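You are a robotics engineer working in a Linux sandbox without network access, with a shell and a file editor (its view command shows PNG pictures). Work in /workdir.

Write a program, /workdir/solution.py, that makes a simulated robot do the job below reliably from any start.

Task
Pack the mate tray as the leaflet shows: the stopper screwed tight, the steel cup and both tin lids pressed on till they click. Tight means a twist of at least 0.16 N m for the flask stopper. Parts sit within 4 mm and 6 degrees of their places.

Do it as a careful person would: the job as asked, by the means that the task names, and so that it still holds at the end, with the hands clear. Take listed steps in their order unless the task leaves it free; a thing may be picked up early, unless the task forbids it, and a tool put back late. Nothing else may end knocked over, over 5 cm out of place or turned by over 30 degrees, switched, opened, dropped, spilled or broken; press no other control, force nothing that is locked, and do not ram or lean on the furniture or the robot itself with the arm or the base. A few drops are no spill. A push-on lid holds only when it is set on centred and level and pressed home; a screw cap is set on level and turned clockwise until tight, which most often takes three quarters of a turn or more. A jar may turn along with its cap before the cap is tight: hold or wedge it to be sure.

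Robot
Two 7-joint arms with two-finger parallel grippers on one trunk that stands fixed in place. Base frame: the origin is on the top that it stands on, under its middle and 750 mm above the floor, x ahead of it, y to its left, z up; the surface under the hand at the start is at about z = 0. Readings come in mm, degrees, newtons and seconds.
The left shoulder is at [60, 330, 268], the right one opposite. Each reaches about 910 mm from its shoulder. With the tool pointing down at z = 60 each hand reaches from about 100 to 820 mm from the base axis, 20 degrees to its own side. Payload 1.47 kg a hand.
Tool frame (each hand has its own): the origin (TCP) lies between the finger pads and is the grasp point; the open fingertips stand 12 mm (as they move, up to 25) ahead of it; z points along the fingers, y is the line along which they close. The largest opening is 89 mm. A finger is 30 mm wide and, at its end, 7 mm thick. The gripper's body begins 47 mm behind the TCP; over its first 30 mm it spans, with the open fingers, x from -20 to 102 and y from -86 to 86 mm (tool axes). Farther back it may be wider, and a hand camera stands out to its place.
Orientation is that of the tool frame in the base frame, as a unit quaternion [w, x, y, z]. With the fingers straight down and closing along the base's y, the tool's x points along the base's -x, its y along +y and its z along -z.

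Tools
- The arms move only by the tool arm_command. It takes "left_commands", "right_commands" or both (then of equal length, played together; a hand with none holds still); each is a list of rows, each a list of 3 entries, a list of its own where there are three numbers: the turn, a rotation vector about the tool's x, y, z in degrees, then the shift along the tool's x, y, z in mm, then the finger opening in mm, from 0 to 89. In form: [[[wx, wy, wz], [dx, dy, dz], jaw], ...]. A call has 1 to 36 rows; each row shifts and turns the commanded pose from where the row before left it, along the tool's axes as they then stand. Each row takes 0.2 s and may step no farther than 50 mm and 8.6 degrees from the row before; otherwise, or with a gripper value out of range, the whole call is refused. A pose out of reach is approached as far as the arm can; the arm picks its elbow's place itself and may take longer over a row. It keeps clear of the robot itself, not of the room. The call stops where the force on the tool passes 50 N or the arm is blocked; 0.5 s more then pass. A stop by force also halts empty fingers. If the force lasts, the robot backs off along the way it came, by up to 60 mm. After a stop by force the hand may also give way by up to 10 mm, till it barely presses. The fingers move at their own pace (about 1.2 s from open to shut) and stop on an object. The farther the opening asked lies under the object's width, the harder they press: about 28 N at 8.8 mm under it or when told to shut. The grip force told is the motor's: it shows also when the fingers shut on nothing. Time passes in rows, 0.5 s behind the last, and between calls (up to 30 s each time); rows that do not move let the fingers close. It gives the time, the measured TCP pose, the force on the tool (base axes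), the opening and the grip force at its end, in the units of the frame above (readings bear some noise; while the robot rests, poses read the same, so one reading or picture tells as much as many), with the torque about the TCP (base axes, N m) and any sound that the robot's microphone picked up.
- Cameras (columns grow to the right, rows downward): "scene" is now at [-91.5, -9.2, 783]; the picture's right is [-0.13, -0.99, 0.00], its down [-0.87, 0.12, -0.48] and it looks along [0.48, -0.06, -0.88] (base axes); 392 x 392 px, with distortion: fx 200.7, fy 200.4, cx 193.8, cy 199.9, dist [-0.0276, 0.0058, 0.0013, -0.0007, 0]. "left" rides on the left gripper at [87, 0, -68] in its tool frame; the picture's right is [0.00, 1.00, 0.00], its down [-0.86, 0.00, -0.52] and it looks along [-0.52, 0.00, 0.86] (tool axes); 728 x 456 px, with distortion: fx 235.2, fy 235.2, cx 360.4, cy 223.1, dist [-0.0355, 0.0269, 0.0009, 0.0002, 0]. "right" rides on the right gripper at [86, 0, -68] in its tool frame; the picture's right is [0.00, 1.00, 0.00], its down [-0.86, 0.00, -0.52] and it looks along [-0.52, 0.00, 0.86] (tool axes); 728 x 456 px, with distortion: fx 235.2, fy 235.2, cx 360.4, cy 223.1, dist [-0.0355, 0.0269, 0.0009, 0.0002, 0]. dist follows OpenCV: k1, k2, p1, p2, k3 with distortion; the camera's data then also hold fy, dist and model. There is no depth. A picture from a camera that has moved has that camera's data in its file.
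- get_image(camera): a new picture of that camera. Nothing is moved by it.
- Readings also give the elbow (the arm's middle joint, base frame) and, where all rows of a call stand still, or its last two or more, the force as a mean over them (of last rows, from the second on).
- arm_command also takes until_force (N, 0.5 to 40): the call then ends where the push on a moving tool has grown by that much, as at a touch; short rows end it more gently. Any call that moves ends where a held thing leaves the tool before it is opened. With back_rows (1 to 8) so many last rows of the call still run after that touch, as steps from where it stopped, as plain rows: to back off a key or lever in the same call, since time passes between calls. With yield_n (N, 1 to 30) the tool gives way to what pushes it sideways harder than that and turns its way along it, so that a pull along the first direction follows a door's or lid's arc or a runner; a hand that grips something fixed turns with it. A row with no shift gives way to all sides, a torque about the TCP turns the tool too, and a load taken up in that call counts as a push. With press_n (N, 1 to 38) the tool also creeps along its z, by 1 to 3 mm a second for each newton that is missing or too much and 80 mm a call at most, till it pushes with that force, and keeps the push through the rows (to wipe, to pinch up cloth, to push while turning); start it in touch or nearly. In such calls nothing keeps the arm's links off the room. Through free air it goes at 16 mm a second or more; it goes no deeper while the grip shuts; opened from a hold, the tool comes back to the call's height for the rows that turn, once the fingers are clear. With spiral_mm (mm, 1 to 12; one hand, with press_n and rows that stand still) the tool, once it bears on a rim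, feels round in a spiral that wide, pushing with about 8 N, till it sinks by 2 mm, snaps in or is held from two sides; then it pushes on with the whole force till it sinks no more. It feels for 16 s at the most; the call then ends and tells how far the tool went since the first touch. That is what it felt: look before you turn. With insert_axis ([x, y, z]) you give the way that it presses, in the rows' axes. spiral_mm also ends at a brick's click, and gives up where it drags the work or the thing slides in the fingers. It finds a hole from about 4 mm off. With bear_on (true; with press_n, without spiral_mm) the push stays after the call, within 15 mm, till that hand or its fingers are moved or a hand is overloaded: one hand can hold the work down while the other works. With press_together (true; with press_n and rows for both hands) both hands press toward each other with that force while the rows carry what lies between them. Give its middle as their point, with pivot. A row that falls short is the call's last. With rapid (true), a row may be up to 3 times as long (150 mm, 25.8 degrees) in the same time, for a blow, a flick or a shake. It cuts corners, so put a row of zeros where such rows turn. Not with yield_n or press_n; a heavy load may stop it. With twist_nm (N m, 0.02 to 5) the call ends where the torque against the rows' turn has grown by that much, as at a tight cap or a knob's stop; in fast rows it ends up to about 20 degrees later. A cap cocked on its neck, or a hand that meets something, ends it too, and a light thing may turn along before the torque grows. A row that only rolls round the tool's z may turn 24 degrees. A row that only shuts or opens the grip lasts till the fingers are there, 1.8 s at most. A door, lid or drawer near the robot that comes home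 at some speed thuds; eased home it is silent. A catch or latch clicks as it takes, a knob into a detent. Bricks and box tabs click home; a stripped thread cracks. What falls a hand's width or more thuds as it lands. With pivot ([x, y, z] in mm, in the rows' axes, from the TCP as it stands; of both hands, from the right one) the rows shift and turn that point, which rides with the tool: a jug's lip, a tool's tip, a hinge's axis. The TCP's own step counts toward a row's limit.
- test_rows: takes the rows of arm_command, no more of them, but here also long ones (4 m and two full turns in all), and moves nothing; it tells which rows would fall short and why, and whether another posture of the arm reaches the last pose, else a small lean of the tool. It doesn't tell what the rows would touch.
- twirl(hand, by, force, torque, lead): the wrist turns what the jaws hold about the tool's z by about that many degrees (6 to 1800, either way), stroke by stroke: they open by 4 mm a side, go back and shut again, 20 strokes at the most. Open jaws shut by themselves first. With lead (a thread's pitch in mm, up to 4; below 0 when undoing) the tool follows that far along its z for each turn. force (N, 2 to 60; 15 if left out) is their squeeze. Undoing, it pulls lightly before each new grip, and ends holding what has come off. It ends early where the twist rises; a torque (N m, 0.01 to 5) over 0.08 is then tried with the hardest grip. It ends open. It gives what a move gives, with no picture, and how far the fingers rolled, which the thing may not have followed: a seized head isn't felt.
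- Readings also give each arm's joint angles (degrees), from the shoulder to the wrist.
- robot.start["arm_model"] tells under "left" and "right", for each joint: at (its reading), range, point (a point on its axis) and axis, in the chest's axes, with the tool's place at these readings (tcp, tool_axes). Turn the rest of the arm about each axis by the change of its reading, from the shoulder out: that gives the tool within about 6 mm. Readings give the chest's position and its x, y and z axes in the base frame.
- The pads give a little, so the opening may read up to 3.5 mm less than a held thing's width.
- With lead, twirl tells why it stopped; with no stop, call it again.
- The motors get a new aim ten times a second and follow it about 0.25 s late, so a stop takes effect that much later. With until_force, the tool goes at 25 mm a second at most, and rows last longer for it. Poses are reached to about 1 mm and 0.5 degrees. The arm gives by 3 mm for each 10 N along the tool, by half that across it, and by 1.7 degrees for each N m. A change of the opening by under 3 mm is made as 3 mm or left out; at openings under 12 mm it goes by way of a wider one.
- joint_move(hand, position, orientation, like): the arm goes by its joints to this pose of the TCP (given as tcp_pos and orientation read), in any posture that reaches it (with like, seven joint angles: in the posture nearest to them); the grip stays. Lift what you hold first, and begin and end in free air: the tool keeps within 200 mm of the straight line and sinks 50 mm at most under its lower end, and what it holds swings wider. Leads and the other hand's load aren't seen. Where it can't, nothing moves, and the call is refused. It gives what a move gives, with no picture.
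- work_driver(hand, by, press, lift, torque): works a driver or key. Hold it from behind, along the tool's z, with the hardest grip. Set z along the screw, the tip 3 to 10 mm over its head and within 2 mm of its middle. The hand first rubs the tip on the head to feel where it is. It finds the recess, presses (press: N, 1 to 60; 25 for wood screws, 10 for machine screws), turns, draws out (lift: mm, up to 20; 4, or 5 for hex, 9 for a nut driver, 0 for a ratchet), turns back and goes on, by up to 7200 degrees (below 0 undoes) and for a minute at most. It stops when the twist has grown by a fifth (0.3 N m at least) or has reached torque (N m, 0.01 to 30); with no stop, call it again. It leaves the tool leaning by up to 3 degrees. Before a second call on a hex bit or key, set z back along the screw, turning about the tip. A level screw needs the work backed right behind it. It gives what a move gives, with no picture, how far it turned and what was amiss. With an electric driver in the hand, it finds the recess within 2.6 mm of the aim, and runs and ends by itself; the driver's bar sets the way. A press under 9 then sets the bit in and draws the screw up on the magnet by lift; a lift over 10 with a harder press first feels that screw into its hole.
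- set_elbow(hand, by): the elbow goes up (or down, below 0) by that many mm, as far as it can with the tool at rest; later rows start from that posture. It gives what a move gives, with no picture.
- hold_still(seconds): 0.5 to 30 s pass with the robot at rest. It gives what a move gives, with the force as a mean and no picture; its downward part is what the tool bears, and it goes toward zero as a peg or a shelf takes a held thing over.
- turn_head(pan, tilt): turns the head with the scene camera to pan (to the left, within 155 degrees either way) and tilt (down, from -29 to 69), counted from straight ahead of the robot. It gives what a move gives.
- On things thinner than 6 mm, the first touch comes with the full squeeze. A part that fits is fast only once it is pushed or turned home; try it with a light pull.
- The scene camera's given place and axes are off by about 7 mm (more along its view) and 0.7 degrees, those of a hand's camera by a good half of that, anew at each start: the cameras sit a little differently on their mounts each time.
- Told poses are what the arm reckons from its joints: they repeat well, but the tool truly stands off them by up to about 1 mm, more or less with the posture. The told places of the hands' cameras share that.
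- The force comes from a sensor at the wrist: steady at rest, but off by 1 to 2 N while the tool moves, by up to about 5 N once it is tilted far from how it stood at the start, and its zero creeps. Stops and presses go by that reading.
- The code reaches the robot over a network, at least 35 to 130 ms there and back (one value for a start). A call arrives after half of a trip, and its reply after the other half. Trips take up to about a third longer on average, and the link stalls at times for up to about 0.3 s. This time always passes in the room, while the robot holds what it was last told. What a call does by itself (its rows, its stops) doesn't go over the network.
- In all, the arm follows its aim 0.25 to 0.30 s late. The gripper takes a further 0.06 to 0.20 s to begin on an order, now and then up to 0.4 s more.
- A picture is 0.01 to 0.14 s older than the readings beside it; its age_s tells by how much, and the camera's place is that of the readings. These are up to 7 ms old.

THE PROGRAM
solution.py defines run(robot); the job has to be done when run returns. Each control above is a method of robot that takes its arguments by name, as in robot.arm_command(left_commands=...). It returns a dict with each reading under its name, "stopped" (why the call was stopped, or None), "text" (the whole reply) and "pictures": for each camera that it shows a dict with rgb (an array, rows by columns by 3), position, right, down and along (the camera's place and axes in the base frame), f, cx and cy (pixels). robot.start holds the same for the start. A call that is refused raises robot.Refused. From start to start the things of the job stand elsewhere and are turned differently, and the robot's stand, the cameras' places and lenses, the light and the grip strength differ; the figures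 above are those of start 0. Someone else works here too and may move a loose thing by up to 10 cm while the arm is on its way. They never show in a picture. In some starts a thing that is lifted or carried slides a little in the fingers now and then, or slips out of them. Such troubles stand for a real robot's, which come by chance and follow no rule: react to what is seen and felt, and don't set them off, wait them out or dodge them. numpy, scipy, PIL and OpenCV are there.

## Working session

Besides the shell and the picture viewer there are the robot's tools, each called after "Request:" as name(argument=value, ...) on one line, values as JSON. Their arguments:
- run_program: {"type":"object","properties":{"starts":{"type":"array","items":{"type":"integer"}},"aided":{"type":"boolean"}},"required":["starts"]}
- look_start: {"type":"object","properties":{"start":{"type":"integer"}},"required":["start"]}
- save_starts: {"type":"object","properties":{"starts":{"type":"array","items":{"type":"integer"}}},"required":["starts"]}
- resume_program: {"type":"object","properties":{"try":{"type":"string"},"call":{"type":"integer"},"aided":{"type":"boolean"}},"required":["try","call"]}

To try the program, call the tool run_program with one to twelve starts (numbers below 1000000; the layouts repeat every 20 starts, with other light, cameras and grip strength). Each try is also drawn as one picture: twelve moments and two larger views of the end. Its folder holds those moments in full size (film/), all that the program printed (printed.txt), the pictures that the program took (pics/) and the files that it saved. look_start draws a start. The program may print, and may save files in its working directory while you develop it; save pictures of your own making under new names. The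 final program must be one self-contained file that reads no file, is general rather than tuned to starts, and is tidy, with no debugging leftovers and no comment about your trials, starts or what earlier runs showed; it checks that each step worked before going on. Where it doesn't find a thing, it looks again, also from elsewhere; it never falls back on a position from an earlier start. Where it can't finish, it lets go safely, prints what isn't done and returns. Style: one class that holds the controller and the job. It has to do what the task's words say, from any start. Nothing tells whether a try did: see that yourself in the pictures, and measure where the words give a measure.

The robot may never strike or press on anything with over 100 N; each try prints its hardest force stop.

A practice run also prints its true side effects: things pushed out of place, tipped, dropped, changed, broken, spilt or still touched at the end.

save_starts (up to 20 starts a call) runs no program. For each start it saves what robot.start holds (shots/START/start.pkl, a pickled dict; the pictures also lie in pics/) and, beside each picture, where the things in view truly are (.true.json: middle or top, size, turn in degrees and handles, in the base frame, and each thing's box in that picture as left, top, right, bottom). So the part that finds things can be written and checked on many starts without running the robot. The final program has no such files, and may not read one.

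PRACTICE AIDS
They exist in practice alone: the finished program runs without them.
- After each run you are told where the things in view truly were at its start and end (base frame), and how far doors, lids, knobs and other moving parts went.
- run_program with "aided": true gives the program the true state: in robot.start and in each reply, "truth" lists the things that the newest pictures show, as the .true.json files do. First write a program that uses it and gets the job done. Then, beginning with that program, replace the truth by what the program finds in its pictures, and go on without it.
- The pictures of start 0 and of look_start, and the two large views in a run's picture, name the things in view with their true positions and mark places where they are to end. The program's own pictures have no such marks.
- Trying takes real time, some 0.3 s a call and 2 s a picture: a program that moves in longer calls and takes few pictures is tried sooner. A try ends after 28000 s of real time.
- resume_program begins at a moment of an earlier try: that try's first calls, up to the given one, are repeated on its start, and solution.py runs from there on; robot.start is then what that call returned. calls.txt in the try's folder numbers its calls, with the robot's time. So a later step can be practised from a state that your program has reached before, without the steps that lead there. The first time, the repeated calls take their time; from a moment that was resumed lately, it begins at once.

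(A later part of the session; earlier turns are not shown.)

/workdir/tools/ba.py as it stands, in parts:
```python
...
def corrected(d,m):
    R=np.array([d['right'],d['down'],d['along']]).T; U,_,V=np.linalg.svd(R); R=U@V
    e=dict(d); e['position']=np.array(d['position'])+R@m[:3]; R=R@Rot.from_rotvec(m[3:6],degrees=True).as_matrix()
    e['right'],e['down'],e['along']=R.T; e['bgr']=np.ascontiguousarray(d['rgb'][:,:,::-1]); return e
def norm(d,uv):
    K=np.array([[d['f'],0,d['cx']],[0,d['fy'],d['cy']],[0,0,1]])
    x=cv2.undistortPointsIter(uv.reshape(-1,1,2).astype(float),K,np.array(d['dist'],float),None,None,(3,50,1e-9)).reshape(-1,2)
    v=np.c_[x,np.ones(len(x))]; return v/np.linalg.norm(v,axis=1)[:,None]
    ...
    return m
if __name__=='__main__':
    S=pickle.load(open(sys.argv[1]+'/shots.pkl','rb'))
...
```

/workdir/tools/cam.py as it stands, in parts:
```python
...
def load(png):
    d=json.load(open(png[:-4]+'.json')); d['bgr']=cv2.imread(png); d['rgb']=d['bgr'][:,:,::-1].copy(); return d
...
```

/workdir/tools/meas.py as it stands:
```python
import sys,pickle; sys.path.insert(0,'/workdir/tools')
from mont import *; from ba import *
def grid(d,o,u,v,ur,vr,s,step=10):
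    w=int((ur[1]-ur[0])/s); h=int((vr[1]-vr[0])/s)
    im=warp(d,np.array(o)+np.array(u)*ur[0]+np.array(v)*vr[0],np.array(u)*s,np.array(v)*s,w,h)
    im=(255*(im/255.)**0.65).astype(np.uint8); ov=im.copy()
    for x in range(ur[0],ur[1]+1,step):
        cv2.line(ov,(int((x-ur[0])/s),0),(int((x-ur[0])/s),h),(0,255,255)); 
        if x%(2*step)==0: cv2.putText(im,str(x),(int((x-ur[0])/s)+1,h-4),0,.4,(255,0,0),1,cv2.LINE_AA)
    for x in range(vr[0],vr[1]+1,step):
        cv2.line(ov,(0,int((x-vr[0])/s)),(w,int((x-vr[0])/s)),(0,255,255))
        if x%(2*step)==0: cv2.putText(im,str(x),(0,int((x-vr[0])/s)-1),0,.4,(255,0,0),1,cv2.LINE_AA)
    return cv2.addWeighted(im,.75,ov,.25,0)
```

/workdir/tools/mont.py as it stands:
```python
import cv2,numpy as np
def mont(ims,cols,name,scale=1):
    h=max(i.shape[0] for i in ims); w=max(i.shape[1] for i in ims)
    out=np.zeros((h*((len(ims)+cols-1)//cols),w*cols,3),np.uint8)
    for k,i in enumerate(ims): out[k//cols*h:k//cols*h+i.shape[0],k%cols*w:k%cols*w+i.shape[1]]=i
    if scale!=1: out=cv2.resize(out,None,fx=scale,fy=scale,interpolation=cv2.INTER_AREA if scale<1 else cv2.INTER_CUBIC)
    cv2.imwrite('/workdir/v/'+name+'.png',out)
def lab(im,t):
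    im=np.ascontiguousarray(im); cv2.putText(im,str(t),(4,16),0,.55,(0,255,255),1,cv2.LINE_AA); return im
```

View /workdir/v/a.png

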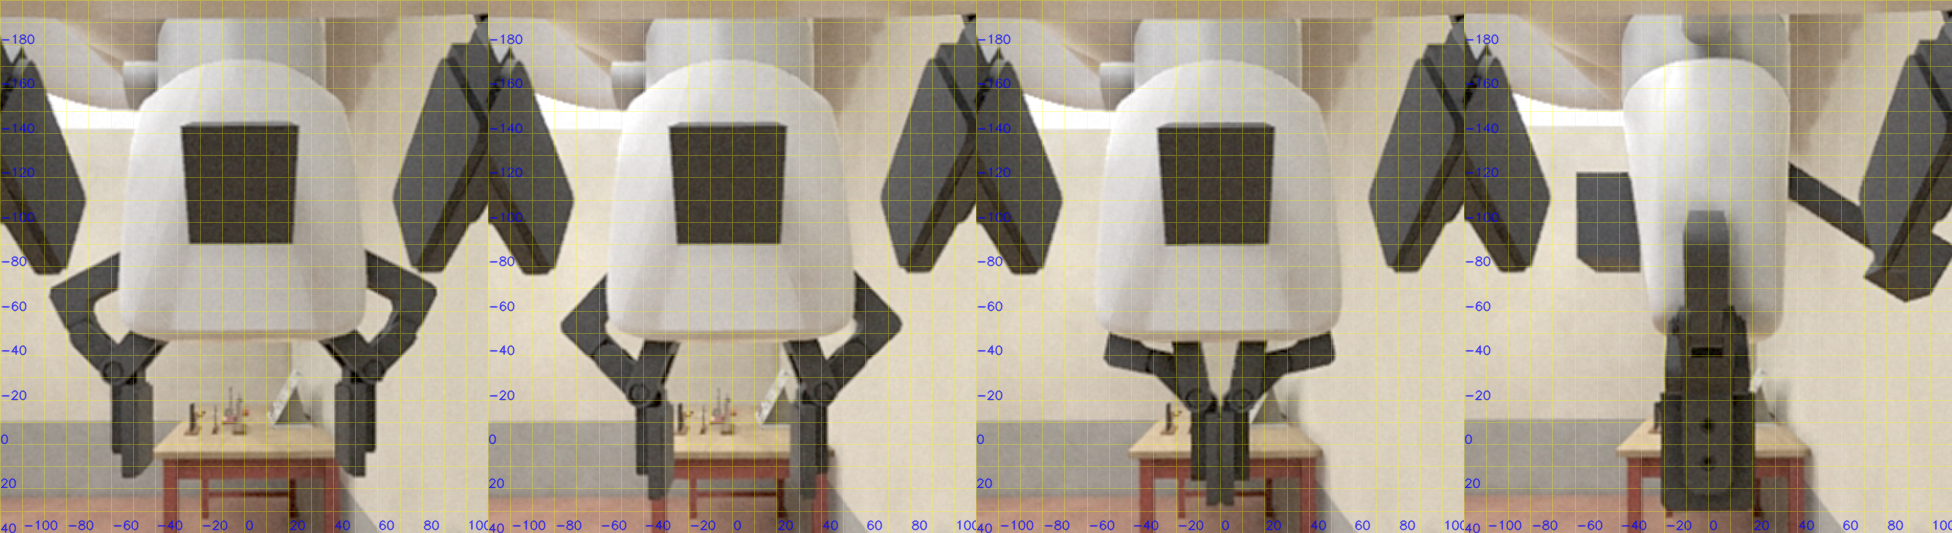

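View /workdir/v/b.png

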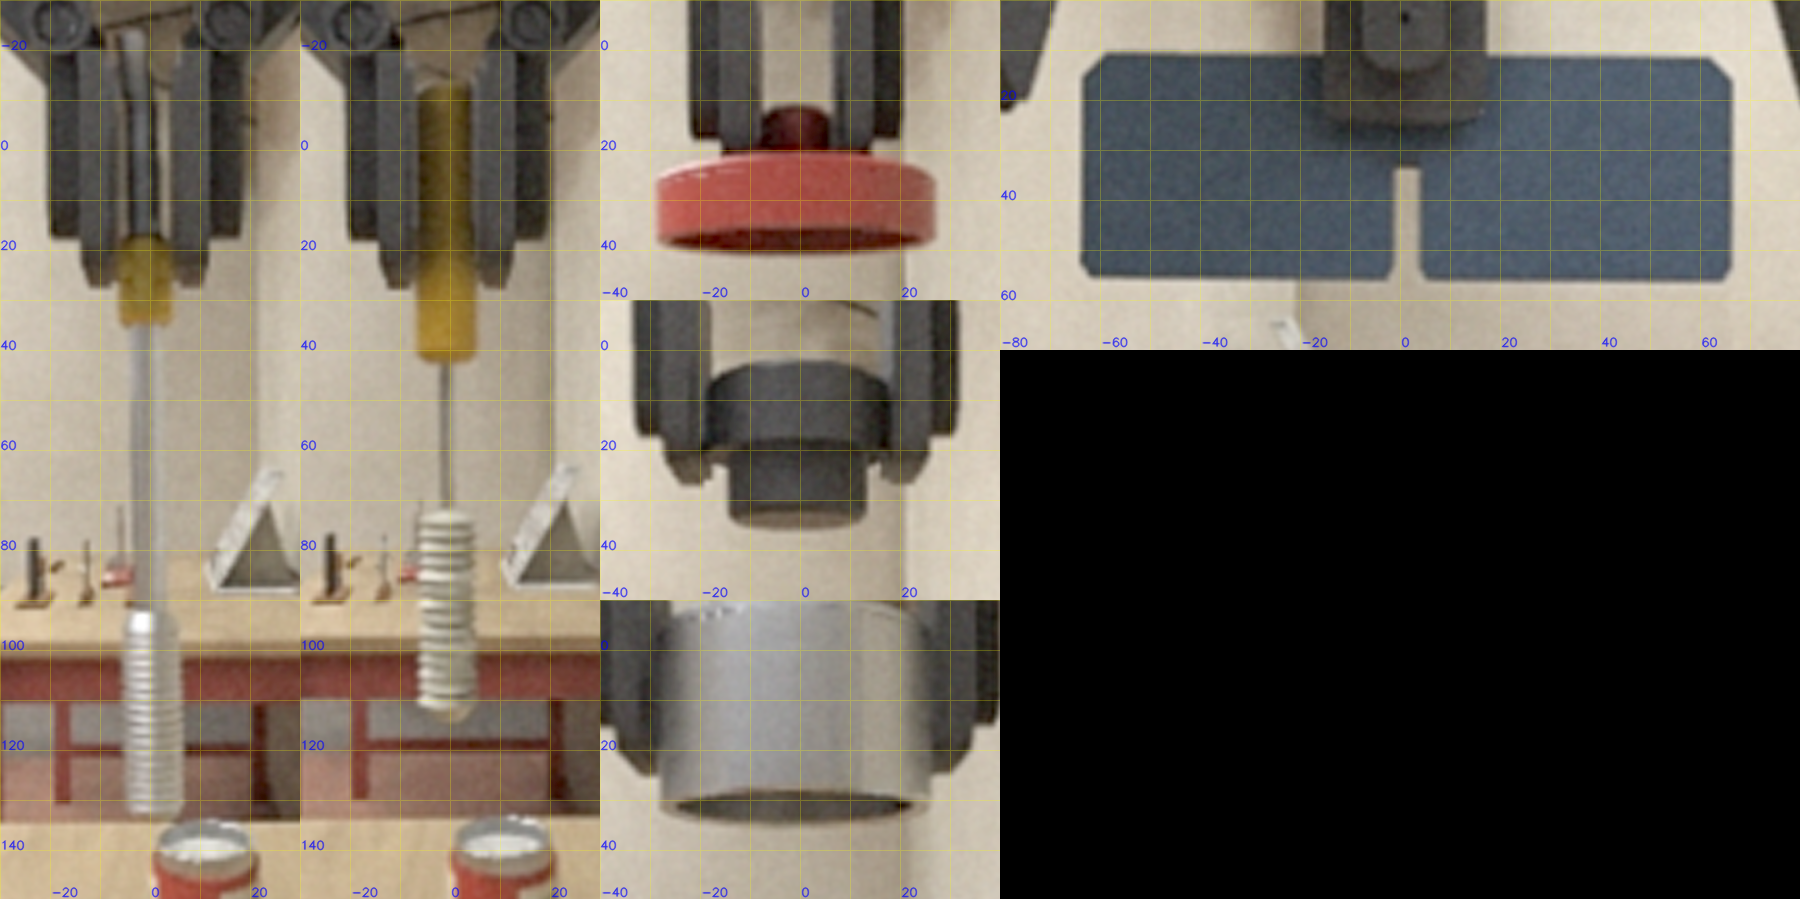

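```bash
cd /workdir; python3 -c "
import sys,pickle; sys.path.insert(0,'tools')
from mont import *
S=pickle.load(open('runs/004_start0/shots.pkl','rb'))
for i in range(2,7): print(i,S[i]['joints'])
"; sed -n 10,22p runs/004_start0/calls.txt; ls runs/004_start0/film; python3 -c "
import sys,glob; sys.path.insert(0,'tools')
from meas import *
F=sorted(glob.glob('runs/004_start0/film/*.png'))
mont([lab(cv2.imread(f),f[-10:]) for f in F[1:5]],4,'a')
S=pickle.load(open('runs/004_start0/cal.pkl','rb'))
def side(i,c,ur,vr,s=0.25):
    d=S[i]; c=np.array(c,float); n=d['position']-c; n[2]=0; n/=np.linalg.norm(n); return grid(d,c,np.cross([0,0,1],n),[0,0,-1],ur,vr,s)
S6=[corrected(d,np.zeros(6)) for d in pickle.load(open('runs/006_start0/shots.pkl','rb'))]
ims=[side(26,[236,299,0],(-40,40),(-100,20)),side(26,[417,255,0],(-40,40),(-160,20))]
S=S6; ims+= [side(16,[408,-495,0],(-40,40),(-100,20))]
mont(ims,3,'b')
"
```

```text
2 [101.1, -19.4, -40.8, 145.8, -14.1, 60.2, -168.7]
3 [160.8, -97.3, -64.7, 142.3, -73.3, 121.1, -175.3]
4 [172.1, -115.5, -56.8, 141.7, -79.9, 140.5, -175.3]
5 [175.4, -62.8, -90.8, 122.5, -55.1, 102.9, -157.2]
6 [138.1, -61.3, -91.7, 134.0, -37.0, 73.5, -102.6]
10 14.1 s arm_command
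11 15.1 s hold_still
12 15.2 s get_image
13 17.4 s arm_command
14 18.4 s hold_still
15 18.6 s get_image
16 19.6 s arm_command
17 20.7 s hold_still
18 20.7 s get_image
19 22.7 s arm_command
20 23.8 s hold_still
21 23.8 s get_image
22 26.8 s arm_command
00_0s.png
01_12s.png
02_28s.png
03_38s.png
04_49s.png
05_60s.png
06_79s.png
07_92s.png
08_105s.png
09_119s.png
10_142s.png
11_151s.png
```

View /workdir/v/a.png

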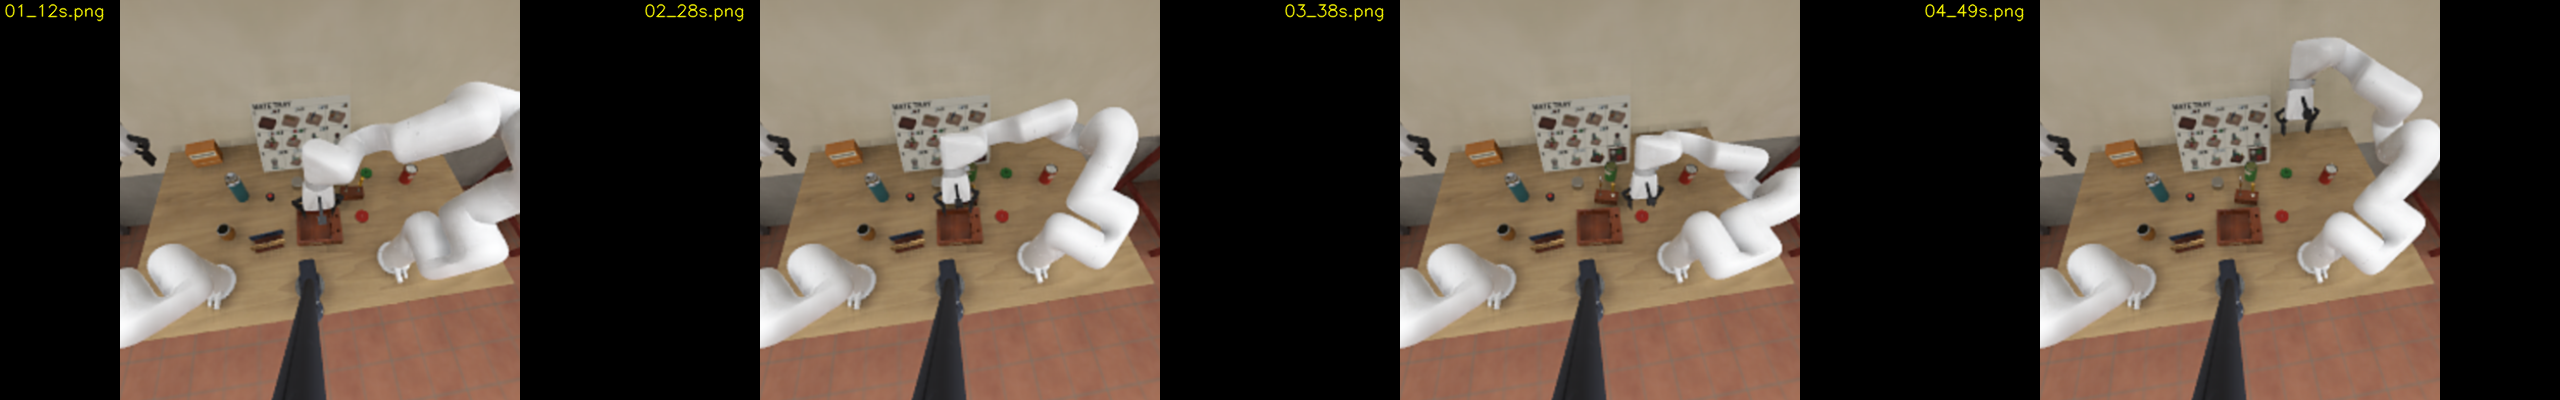

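```bash
cd /workdir; python3 -c "
import sys,glob; sys.path.insert(0,'tools')
from meas import *
S=pickle.load(open('runs/004_start0/cal.pkl','rb'))
S6=[corrected(d,np.zeros(6)) for d in pickle.load(open('runs/006_start0/shots.pkl','rb'))]
def side(d,c,ur,vr,s=0.25):
    c=np.array(c,float); n=d['position']-c; n[2]=0; n/=np.linalg.norm(n); return grid(d,c,np.cross([0,0,1],n),[0,0,-1],ur,vr,s)
def top(d,c,yaw,ur,vr,s=0.25):
    a=np.radians(yaw); return grid(d,np.array(c,float),[np.cos(a),np.sin(a),0],[np.sin(a),-np.cos(a),0],ur,vr,s)
ims=[side(S[26],[236,299,0],(-40,40),(-110,30),.3),side(S6[16],[408,-495,0],(-40,40),(-110,30),.3),side(S[31],[417,255,0],(-40,40),(-110,30),.3),
 top(S[15],[408,-495,88],-64,(-40,40),(-40,40),.2),top(S[28],[236,299,76],0,(-40,40),(-40,40),.2),top(S[34],[417,255,152],0,(-40,40),(-40,40),.2),
 top(S[25],[188,143,17],-84,(-60,60),(-50,50),.3),top(S[5],[352,-114,40],-106,(-60,60),(-40,40),.3)]
mont(ims,4,'a')
mont([lab(np.ascontiguousarray(d['rgb'][:,:,::-1]),d['tag']) for d in S6 if d['tag'].startswith('held')][:6],3,'b',0.8)
"
```

```text
(no output)
```

View /workdir/v/a.png

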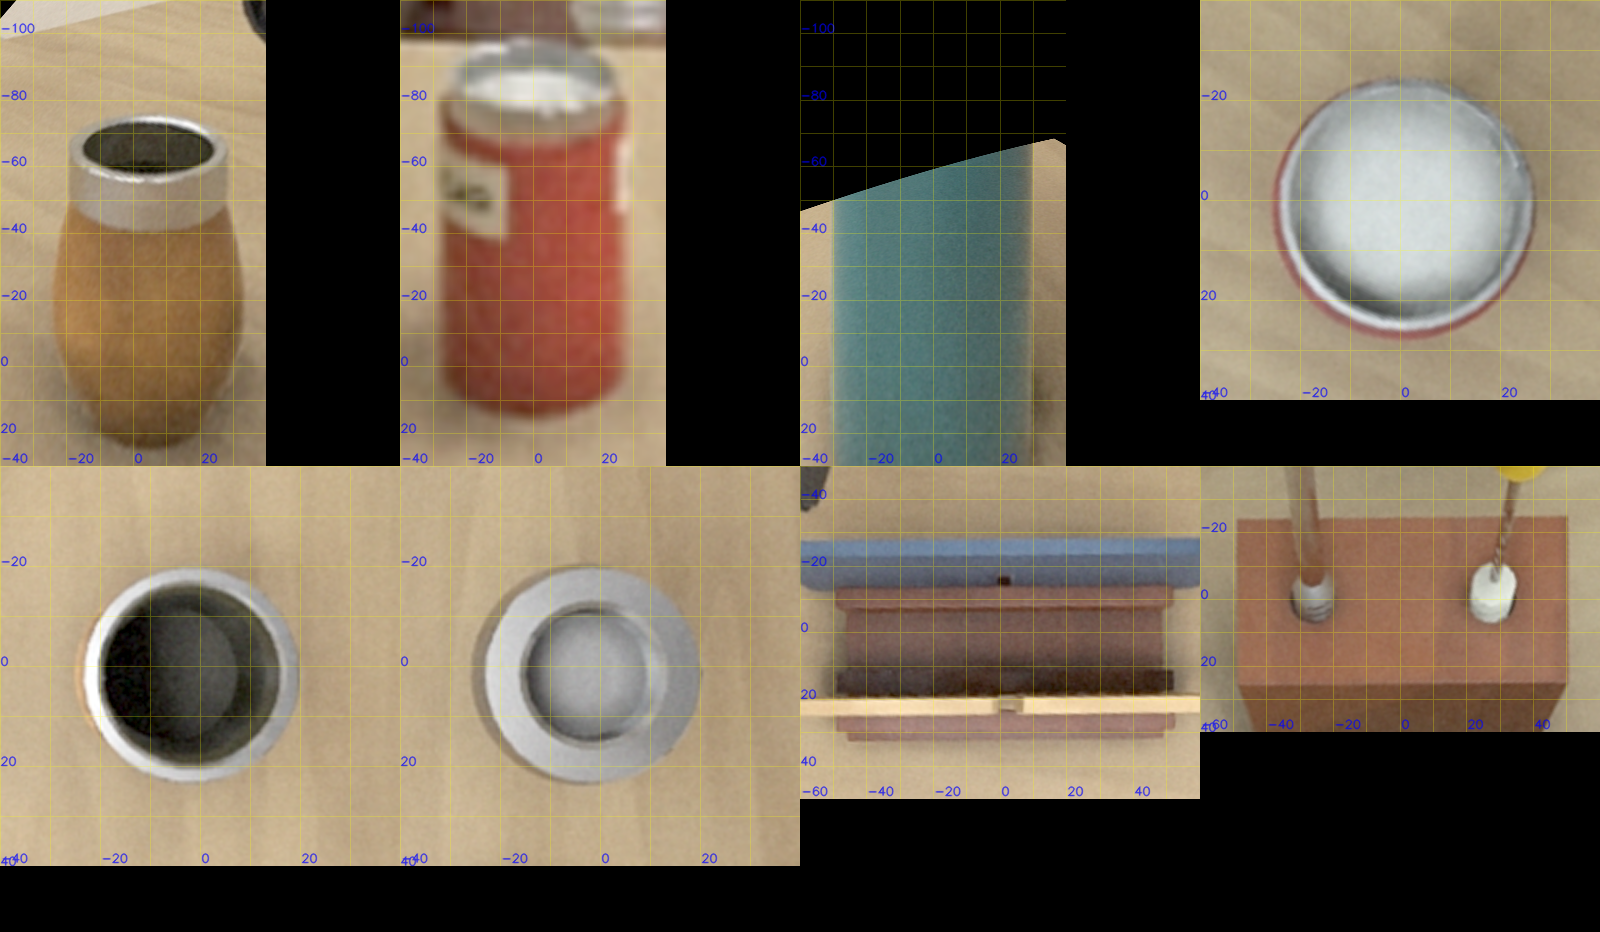

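View /workdir/v/b.png

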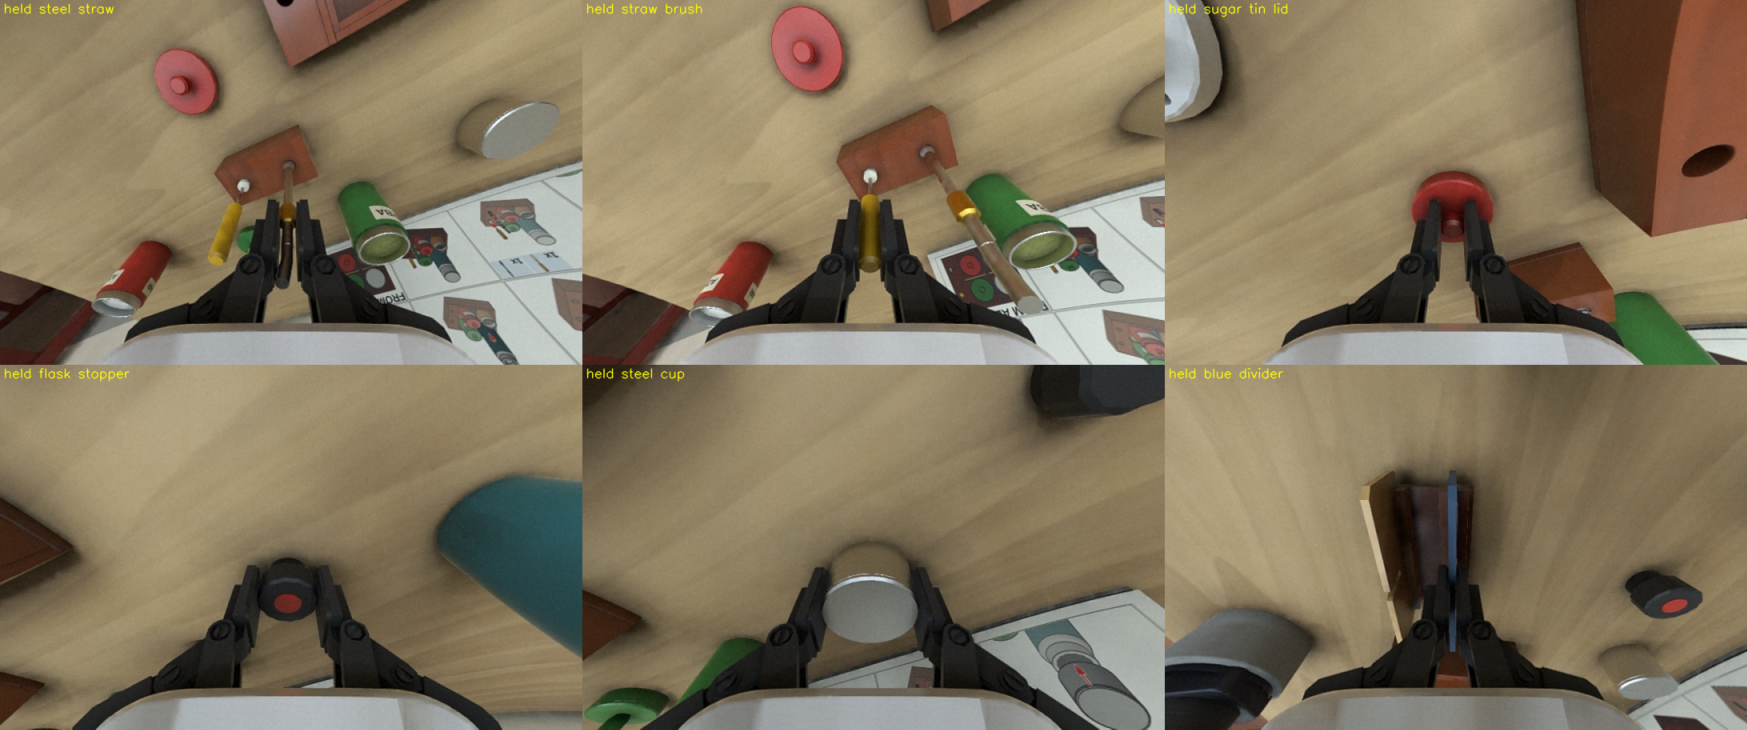

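```bash
mkdir -p /workdir/src; cd /workdir; cat > src/1_geometry.py <<'E'
"""Packs the mate tray as its leaflet shows.

The parts are found by their colours and measured by fitting their edges in the
hand cameras' pictures. Lengths are in mm and angles in degrees; a pose is a
4 x 4 matrix, and a part's origin lies in the middle of its foot.
"""
from types import SimpleNamespace as Record

import cv2
import numpy as np
from scipy.optimize import least_squares
from scipy.spatial.transform import Rotation


# ---------------------------------------------------------------- geometry

def pose(x=0.0, y=0.0, z=0.0, rx=0.0, ry=0.0, rz=0.0):
    """The pose with this shift and this rotation vector."""
    matrix = np.eye(4)
    matrix[:3, :3] = cv2.Rodrigues(np.radians([rx, ry, rz], dtype=float))[0]
    matrix[:3, 3] = x, y, z
    return matrix


def apply(matrix, points):
    return np.asarray(points, float) @ matrix[:3, :3].T + matrix[:3, 3]


def inverse(matrix):
    return np.linalg.inv(matrix)


def turn_of(matrix):
    return Rotation.from_matrix(matrix[:3, :3]).as_rotvec(degrees=True)


def yaw_of(matrix):
    return np.degrees(np.arctan2(matrix[1, 0], matrix[0, 0]))


def lean_of(matrix):
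    return np.degrees(np.arccos(np.clip(matrix[2, 2], -1, 1)))


def wrap(angle, period=360.0):
    return (angle + period / 2) % period - period / 2


def gap_between(first, second):
    """The level distance between two poses."""
    return np.linalg.norm(first[:2, 3] - second[:2, 3])


def box(x0, x1, y0, y1, z0, z1):
    """A solid is: whether it is round, its middle, and its half sizes."""
    return [0, (x0 + x1) / 2, (y0 + y1) / 2, (z0 + z1) / 2,
            abs(x1 - x0) / 2, abs(y1 - y0) / 2, abs(z1 - z0) / 2]


def drum(radius, z0, z1):
    return [1, 0, 0, (z0 + z1) / 2, radius, radius, (z1 - z0) / 2]


def distance_to(solids, points):
    """The signed distance from each point to the nearest of the solids."""
    offset = np.abs(points[:, None] - solids[:, 1:4])
    over = offset - solids[:, 4:7]
    is_round = solids[:, 0] > 0
    over[:, is_round, 0] = (np.hypot(offset[:, is_round, 0], offset[:, is_round, 1])
                            - solids[is_round, 4])
    over[:, is_round, 1] = -1e3
    outside = np.linalg.norm(np.maximum(over, 0), axis=2)
    return (outside + np.minimum(over.max(axis=2), 0)).min(axis=1)


def hidden_by(solids, eye, points, grow):
    """Which sight lines from the eye to the points pass through the solids."""
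    start = eye - solids[:, 1:4]
    half = solids[:, 4:7] + grow
    ray = (points - eye + 1e-9)[:, None]
    first, second = (-half - start) / ray, (half - start) / ray
    enter, leave = np.minimum(first, second).max(2), np.maximum(first, second).min(2)
    square = (ray[..., :2] ** 2).sum(2)
    nearest = -(start[:, :2] * ray[..., :2]).sum(2) / square
    chord = nearest ** 2 - ((start[:, :2] ** 2).sum(1) - half[:, 0] ** 2) / square
    chord = np.where(solids[:, 0] > 0, np.sqrt(np.maximum(chord, 0)), np.inf)
    enter, leave = np.maximum(enter, nearest - chord), np.minimum(leave, nearest + chord)
    return ((enter < leave) & (enter < 1) & (leave > 0)).any(1)


def skin_of(solids, pitch):
    """Points all over the solids' surfaces."""
    points = []
    for is_round, *numbers in solids:
        middle, half = np.array(numbers[:3]), np.array(numbers[3:])
        axes = [np.linspace(-1, 1, int(np.ceil(2 * h / pitch)) + 1) for h in half]
        unit = np.stack(np.meshgrid(*axes), -1).reshape(-1, 3)
        unit = unit[np.abs(unit).max(1) > 0.999]
        if is_round:
            radius = np.maximum(np.hypot(unit[:, 0], unit[:, 1]), 1e-9)
            unit[:, :2] *= (np.abs(unit[:, :2]).max(1) / radius)[:, None]
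        points.append(middle + unit * half)
    return np.vstack(points)


def line(start, end, pitch=3.0):
    """An edge is a list of points, each with the edge's direction there."""
    start, end = np.array(start, float), np.array(end, float)
    length = np.linalg.norm(end - start)
    count = max(int(length / pitch), 1)
    points = start + np.outer((np.arange(count) + 0.5) / count, end - start)
    return np.c_[points, np.tile((end - start) / length, (count, 1))]


def loop(*corners):
    return np.vstack([line(a, b) for a, b in zip(corners, corners[1:] + corners[:1])])


def frame(x0, x1, y0, y1, z):
    return loop((x0, y0, z), (x1, y0, z), (x1, y1, z), (x0, y1, z))


def ring(radius, z, x=0.0, y=0.0):
    angle = np.linspace(0, 2 * np.pi, max(int(2.2 * radius), 20), endpoint=False)
    cos, sin, zero = np.cos(angle), np.sin(angle), 0 * angle
    return np.c_[x + radius * cos, y + radius * sin, z + zero, -sin, cos, zero]


def flank_edges(flank, eye):
    """The two outlines of a cone's flank (r0, z0, r1, z1), as seen from the eye."""
    r0, z0, r1, z1 = flank
    lean = (r0 + (r1 - r0) / (z1 - z0) * (eye[2] - z0)) / max(np.hypot(eye[0], eye[1]), 1e-6)
    if abs(lean) > 0.97:
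        return []
    angles = np.arctan2(eye[1], eye[0]) + np.arccos(lean) * np.array([-1, 1])
    return [line((r0 * np.cos(a), r0 * np.sin(a), z0), (r1 * np.cos(a), r1 * np.sin(a), z1))
            for a in angles]


def project(lens, camera, points):
    """The pixels at which a camera at this pose shows the points."""
    local = (points - camera[:3, 3]) @ camera[:3, :3]
    depth = np.maximum(local[..., 2], 1e-3)
    x, y = np.clip(local[..., 0] / depth, -9, 9), np.clip(local[..., 1] / depth, -9, 9)
    fx, fy, cx, cy, k1, k2, p1, p2, k3 = lens
    square = x * x + y * y
    gain = 1 + square * (k1 + square * (k2 + square * k3))
    return np.stack([fx * (x * gain + 2 * p1 * x * y + p2 * (square + 2 * x * x)) + cx,
                     fy * (y * gain + p1 * (square + 2 * y * y) + 2 * p2 * x * y) + cy], -1)


def sample(image, pixels):
    """The image's values at a two-dimensional array of pixels; zero outside of it."""
    return cv2.remap(image, np.clip(pixels, -9, 9999).astype(np.float32), None, cv2.INTER_LINEAR)

E
cat > tools/dims.py <<'E'
# dev: tray calibration with free tray dimensions, then free-radius fits of the round parts
import sys,pickle; sys.path.insert(0,'/workdir/tools')
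exec(open('/workdir/src/1_geometry.py').read())
from mont import *
def mk(d):
    T=np.eye(4); R=np.c_[d['right'],d['down'],d['along']]; U,_,V=np.linalg.svd(R); T[:3,:3]=U@V; T[:3,3]=d['position']
    return Record(told=T,lens=(d['f'],d['fy'],d['cx'],d['cy'],*d['dist']),image=cv2.GaussianBlur(d['rgb'].astype(np.float32),(0,0),.7),d=d,hand=d['hand'])
def match(v,cam,E,reach):
    uv=project(v.lens,cam,E[:,:3]); t=project(v.lens,cam,E[:,:3]+E[:,3:]*.5)-uv; t/=np.linalg.norm(t,axis=1)[:,None]+1e-9; n=t[:,::-1]*[-1,1]
    s=np.arange(-reach,reach+.01,.25); P=uv[:,None]+s[None,:,None]*n[:,None]
    st=sum(sample(v.image,P+k*t[:,None]) for k in (-1,0,1))/3
    g=np.linalg.norm(st[:,4:]-st[:,:-4],axis=2); s=s[2:-2]; k=g.argmax(1)
    ok=(k>0)&(k<len(s)-1)&(g.max(1)>6)&(uv[:,1]<395)&(uv[:,1]>5)&(uv[:,0]>5)&(uv[:,0]<722)&(st.max(2).min(1)>45*0+0)
    dark=(st.max(2).min(1)<62)&(uv[:,1]>255)
    w=np.maximum(g-.7*g.max(1)[:,None],0); off=(w*s).sum(1)/(w.sum(1)+1e-9)
    return uv+off[:,None]*n,n,ok&~dark
def solve(views,edges,x0,reaches,sig,cams):
    x=np.array(x0,float)
    for reach in reaches:
        M=[match(v,cams(v,x),edges(v,x),reach) for v in views]; xx=x.copy()
        cnt=[len(m[0]) for m in M]
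        def res(x):
            out=[]
            for v,(uv,n,ok) in zip(views,M):
                E=edges(v,x); out.append((((project(v.lens,cams(v,x),E[:,:3])-uv)*n).sum(1))[ok])
            return np.r_[np.concatenate(out),(x-x0)/np.array(sig)*.3]
        r=least_squares(res,x,loss='cauchy',f_scale=max(.25,reach/8)); x=r.x
    print('   n',len(r.fun),'med',np.round(np.median(abs(r.fun)),2)); return x
def L(a,b,n):
    a,b=np.array(a,float),np.array(b,float); return np.c_[a+np.outer((np.arange(n)+.5)/n,b-a),np.tile((b-a)/np.linalg.norm(b-a),(n,1))]
def F(x0,x1,y0,y1,z): return np.vstack([L((x0,y0,z),(x1,y0,z),40),L((x1,y0,z),(x1,y1,z),40),L((x1,y1,z),(x0,y1,z),40),L((x0,y1,z),(x0,y0,z),40)])
def RG(r,z,x=0,y=0,n=60):
    a=np.linspace(0,2*np.pi,n,endpoint=False); return np.c_[x+r*np.cos(a),y+r*np.sin(a),z+0*a,-np.sin(a),np.cos(a),0*a]
def tf(T,E): return np.c_[apply(T,E[:,:3]),E[:,3:]@T[:3,:3].T]
def calib(V,tray,free=True):
    def edges(v,x):
        return tf(pose(x[0],x[1],0,0,0,x[2]),np.vstack([F(-x[9],x[9],-x[10],x[10],44),F(x[11]-x[12],x[11]+x[12],-x[12],x[12],44),RG(x[15],44,x[13],x[14],24),RG(x[15],44,x[13],-x[14],24)]))
    x=solve(V,edges,[*tray,0,0,0,0,0,0,88,72,-16,62,73,32,7],(9,6,4,3,2,2),[9]*3+[5]*3+[1]*3+[2 if free else 1e-3]*7,lambda v,x:v.told@pose(*x[3:9]))
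    print(np.round(x,2)); return x[3:9]
if __name__=='__main__':
    A=[mk(d) for d in pickle.load(open('runs/004_start0/shots.pkl','rb'))]; B=[mk(d) for d in pickle.load(open('runs/006_start0/shots.pkl','rb'))]
    t=(220,-62,-94); mount={}
    calib(A[:9],t); calib(B[:4],t); calib(B[4:8],t); mount['right']=calib(A[:9]+B[:4],t); calib(B[:4],t,False); mount['left']=calib(B[4:8],t,False)
    pickle.dump(mount,open('runs/mount0.pkl','wb'))
E
time python3 tools/dims.py
```

```text
   n 2654 med 0.17
[ 2.1963e+02 -6.3120e+01 -9.4160e+01  1.3000e-01  6.4000e-01 -3.6900e+00
 -2.0000e-01  1.9000e-01  1.2000e-01  8.7670e+01  7.1680e+01 -1.6030e+01
  6.1860e+01  7.2790e+01  3.1950e+01  6.6800e+00]
   n 1381 med 0.12
[ 2.2008e+02 -6.3370e+01 -9.4180e+01  8.9000e-01  1.2000e-01 -2.5900e+00
 -3.5000e-01  1.0000e-02  6.0000e-02  8.7380e+01  7.1350e+01 -1.5990e+01
  6.1560e+01  7.2470e+01  3.1810e+01  6.3900e+00]
   n 1360 med 0.12
[ 2.2099e+02 -6.2450e+01 -9.3550e+01  5.8000e-01 -1.0300e+00 -2.9500e+00
 -3.5000e-01  1.9000e-01 -6.8000e-01  8.7420e+01  7.1390e+01 -1.6060e+01
  6.1660e+01  7.2560e+01  3.1860e+01  6.4500e+00]
   n 3975 med 0.19
[ 2.1975e+02 -6.3170e+01 -9.4170e+01  2.2000e-01  2.2000e-01 -3.9600e+00
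 -3.3000e-01  1.5000e-01  1.0000e-01  8.7790e+01  7.1680e+01 -1.6030e+01
  6.1930e+01  7.2870e+01  3.2010e+01  6.6500e+00]
   n 1382 med 0.17
[ 2.2007e+02 -6.3300e+01 -9.4110e+01  1.0000e+00  2.2000e-01 -4.5100e+00
 -3.7000e-01 -0.0000e+00 -2.0000e-02  8.8000e+01  7.2000e+01 -1.6000e+01
  6.2000e+01  7.3000e+01  3.2000e+01  7.0000e+00]
   n 1359 med 0.15
[ 2.2099e+02 -6.2340e+01 -9.3570e+01  5.2000e-01 -9.2000e-01 -4.5400e+00
 -3.6000e-01  2.0000e-01 -6.7000e-01  8.8000e+01  7.2000e+01 -1.6000e+01
  6.2000e+01  7.3000e+01  3.2000e+01  7.0000e+00]
real	0m9.023s
user	0m16.555s
sys	0m0.399s
```

```bash
cd /workdir; cat > tools/dims2.py <<'E'
from dims import *
np.set_printoptions(suppress=True,linewidth=200)
A=[mk(d) for d in pickle.load(open('runs/004_start0/shots.pkl','rb'))]
mount=pickle.load(open('runs/mount0.pkl','rb')); cam=lambda v,x=None:v.told@pose(*mount[v.hand])
def fit(name,idx,c,rings):
    # rings: (r,z,side) side 0 all, 1 near half only, -1 far half only
    V=[A[i] for i in idx]
    def edges(v,x):
        e=cam(v)[:2,3]-c; a=np.arctan2(e[1],e[0]); out=[]
        for k,(r,z,side) in enumerate(rings):
            R=RG(x[2+2*k],x[3+2*k],0,0,80)
            if side and np.linalg.norm(e)<40: continue
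            if side==1: R=R[np.cos(np.linspace(0,2*np.pi,80,endpoint=False)-a)>.5]
            if side==-1: R=R[np.cos(np.linspace(0,2*np.pi,80,endpoint=False)-a)<.3]
            R[:,:2]+=x[:2]; out.append(R)
        return np.vstack(out)
    x=solve(V,edges,[*c]+[a for r in rings for a in r[:2]],(3,2.5,2,2,1.5),[5,5]+[2,2]*len(rings),cam); print(name,np.round(x,1))
    ims=[]
    for v in V:
        uv=project(v.lens,cam(v),edges(v,x)[:,:3]); m=uv.mean(0).astype(int)-55; m=np.maximum(m,0)
        im=cv2.resize(v.d['rgb'][m[1]:m[1]+110,m[0]:m[0]+110,::-1],None,fx=3,fy=3,interpolation=cv2.INTER_CUBIC)
        for p in (uv-m+.5)*3-.5: im[int(round(min(max(p[1],0),im.shape[0]-1))),int(round(min(max(p[0],0),im.shape[1]-1)))]=(255,0,255)
        ims.append(im)
    return ims
I=[]
I+=fit('red lid',[9,10,11],(247,-249),[(28.3,14,-1),(8,27,0),(28.5,0,1)])
I+=fit('tin',[15,16,17],(408,-495),[(25.5,88,-1),(23,88,0),(28.3,77,1),(26,78,1),(28.5,1,1)])
I+=fit('cup',[18,19,20],(443,5),[(27,35,0)])
I+=fit('gourd',[28,29,30],(236,299),[(23.5,76,-1),(19.5,76,0),(23.5,61,1)])
I+=fit('stopper',[31,32,33],(388,130),[(18.5,28,-1),(8.5,28,0),(18.5,12,1),(14,0,1)])
I+=fit('flask',[34,35,36],(417,255),[(23,152,0),(15,152,0),(29,128,1),(29,1,1)])
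mont(I,6,'a')
E
python3 tools/dims2.py
```

```text
   n 358 med 0.15
red lid [ 247.1 -249.8   28.4   11.4    8.    25.2   28.5    0.6]
   n 446 med 0.17
tin [ 408.1 -496.3   25.5   86.7   23.5   88.8   29.1   78.6   25.7   78.1   28.6    1.1]
   n 202 med 0.16
cup [442.4   4.3  26.3  35.1]
   n 307 med 0.16
gourd [235.7 298.2  24.7  72.1  20.   75.   24.1  63. ]
   n 436 med 0.18
stopper [388.5 129.5  18.6  26.4   8.1  28.6  15.4   3.3  15.4   3.2]
   n 469 med 0.18
flask [417.  254.8  24.1 151.4  15.4 149.8  29.1 128.   29.1   1.7]
```

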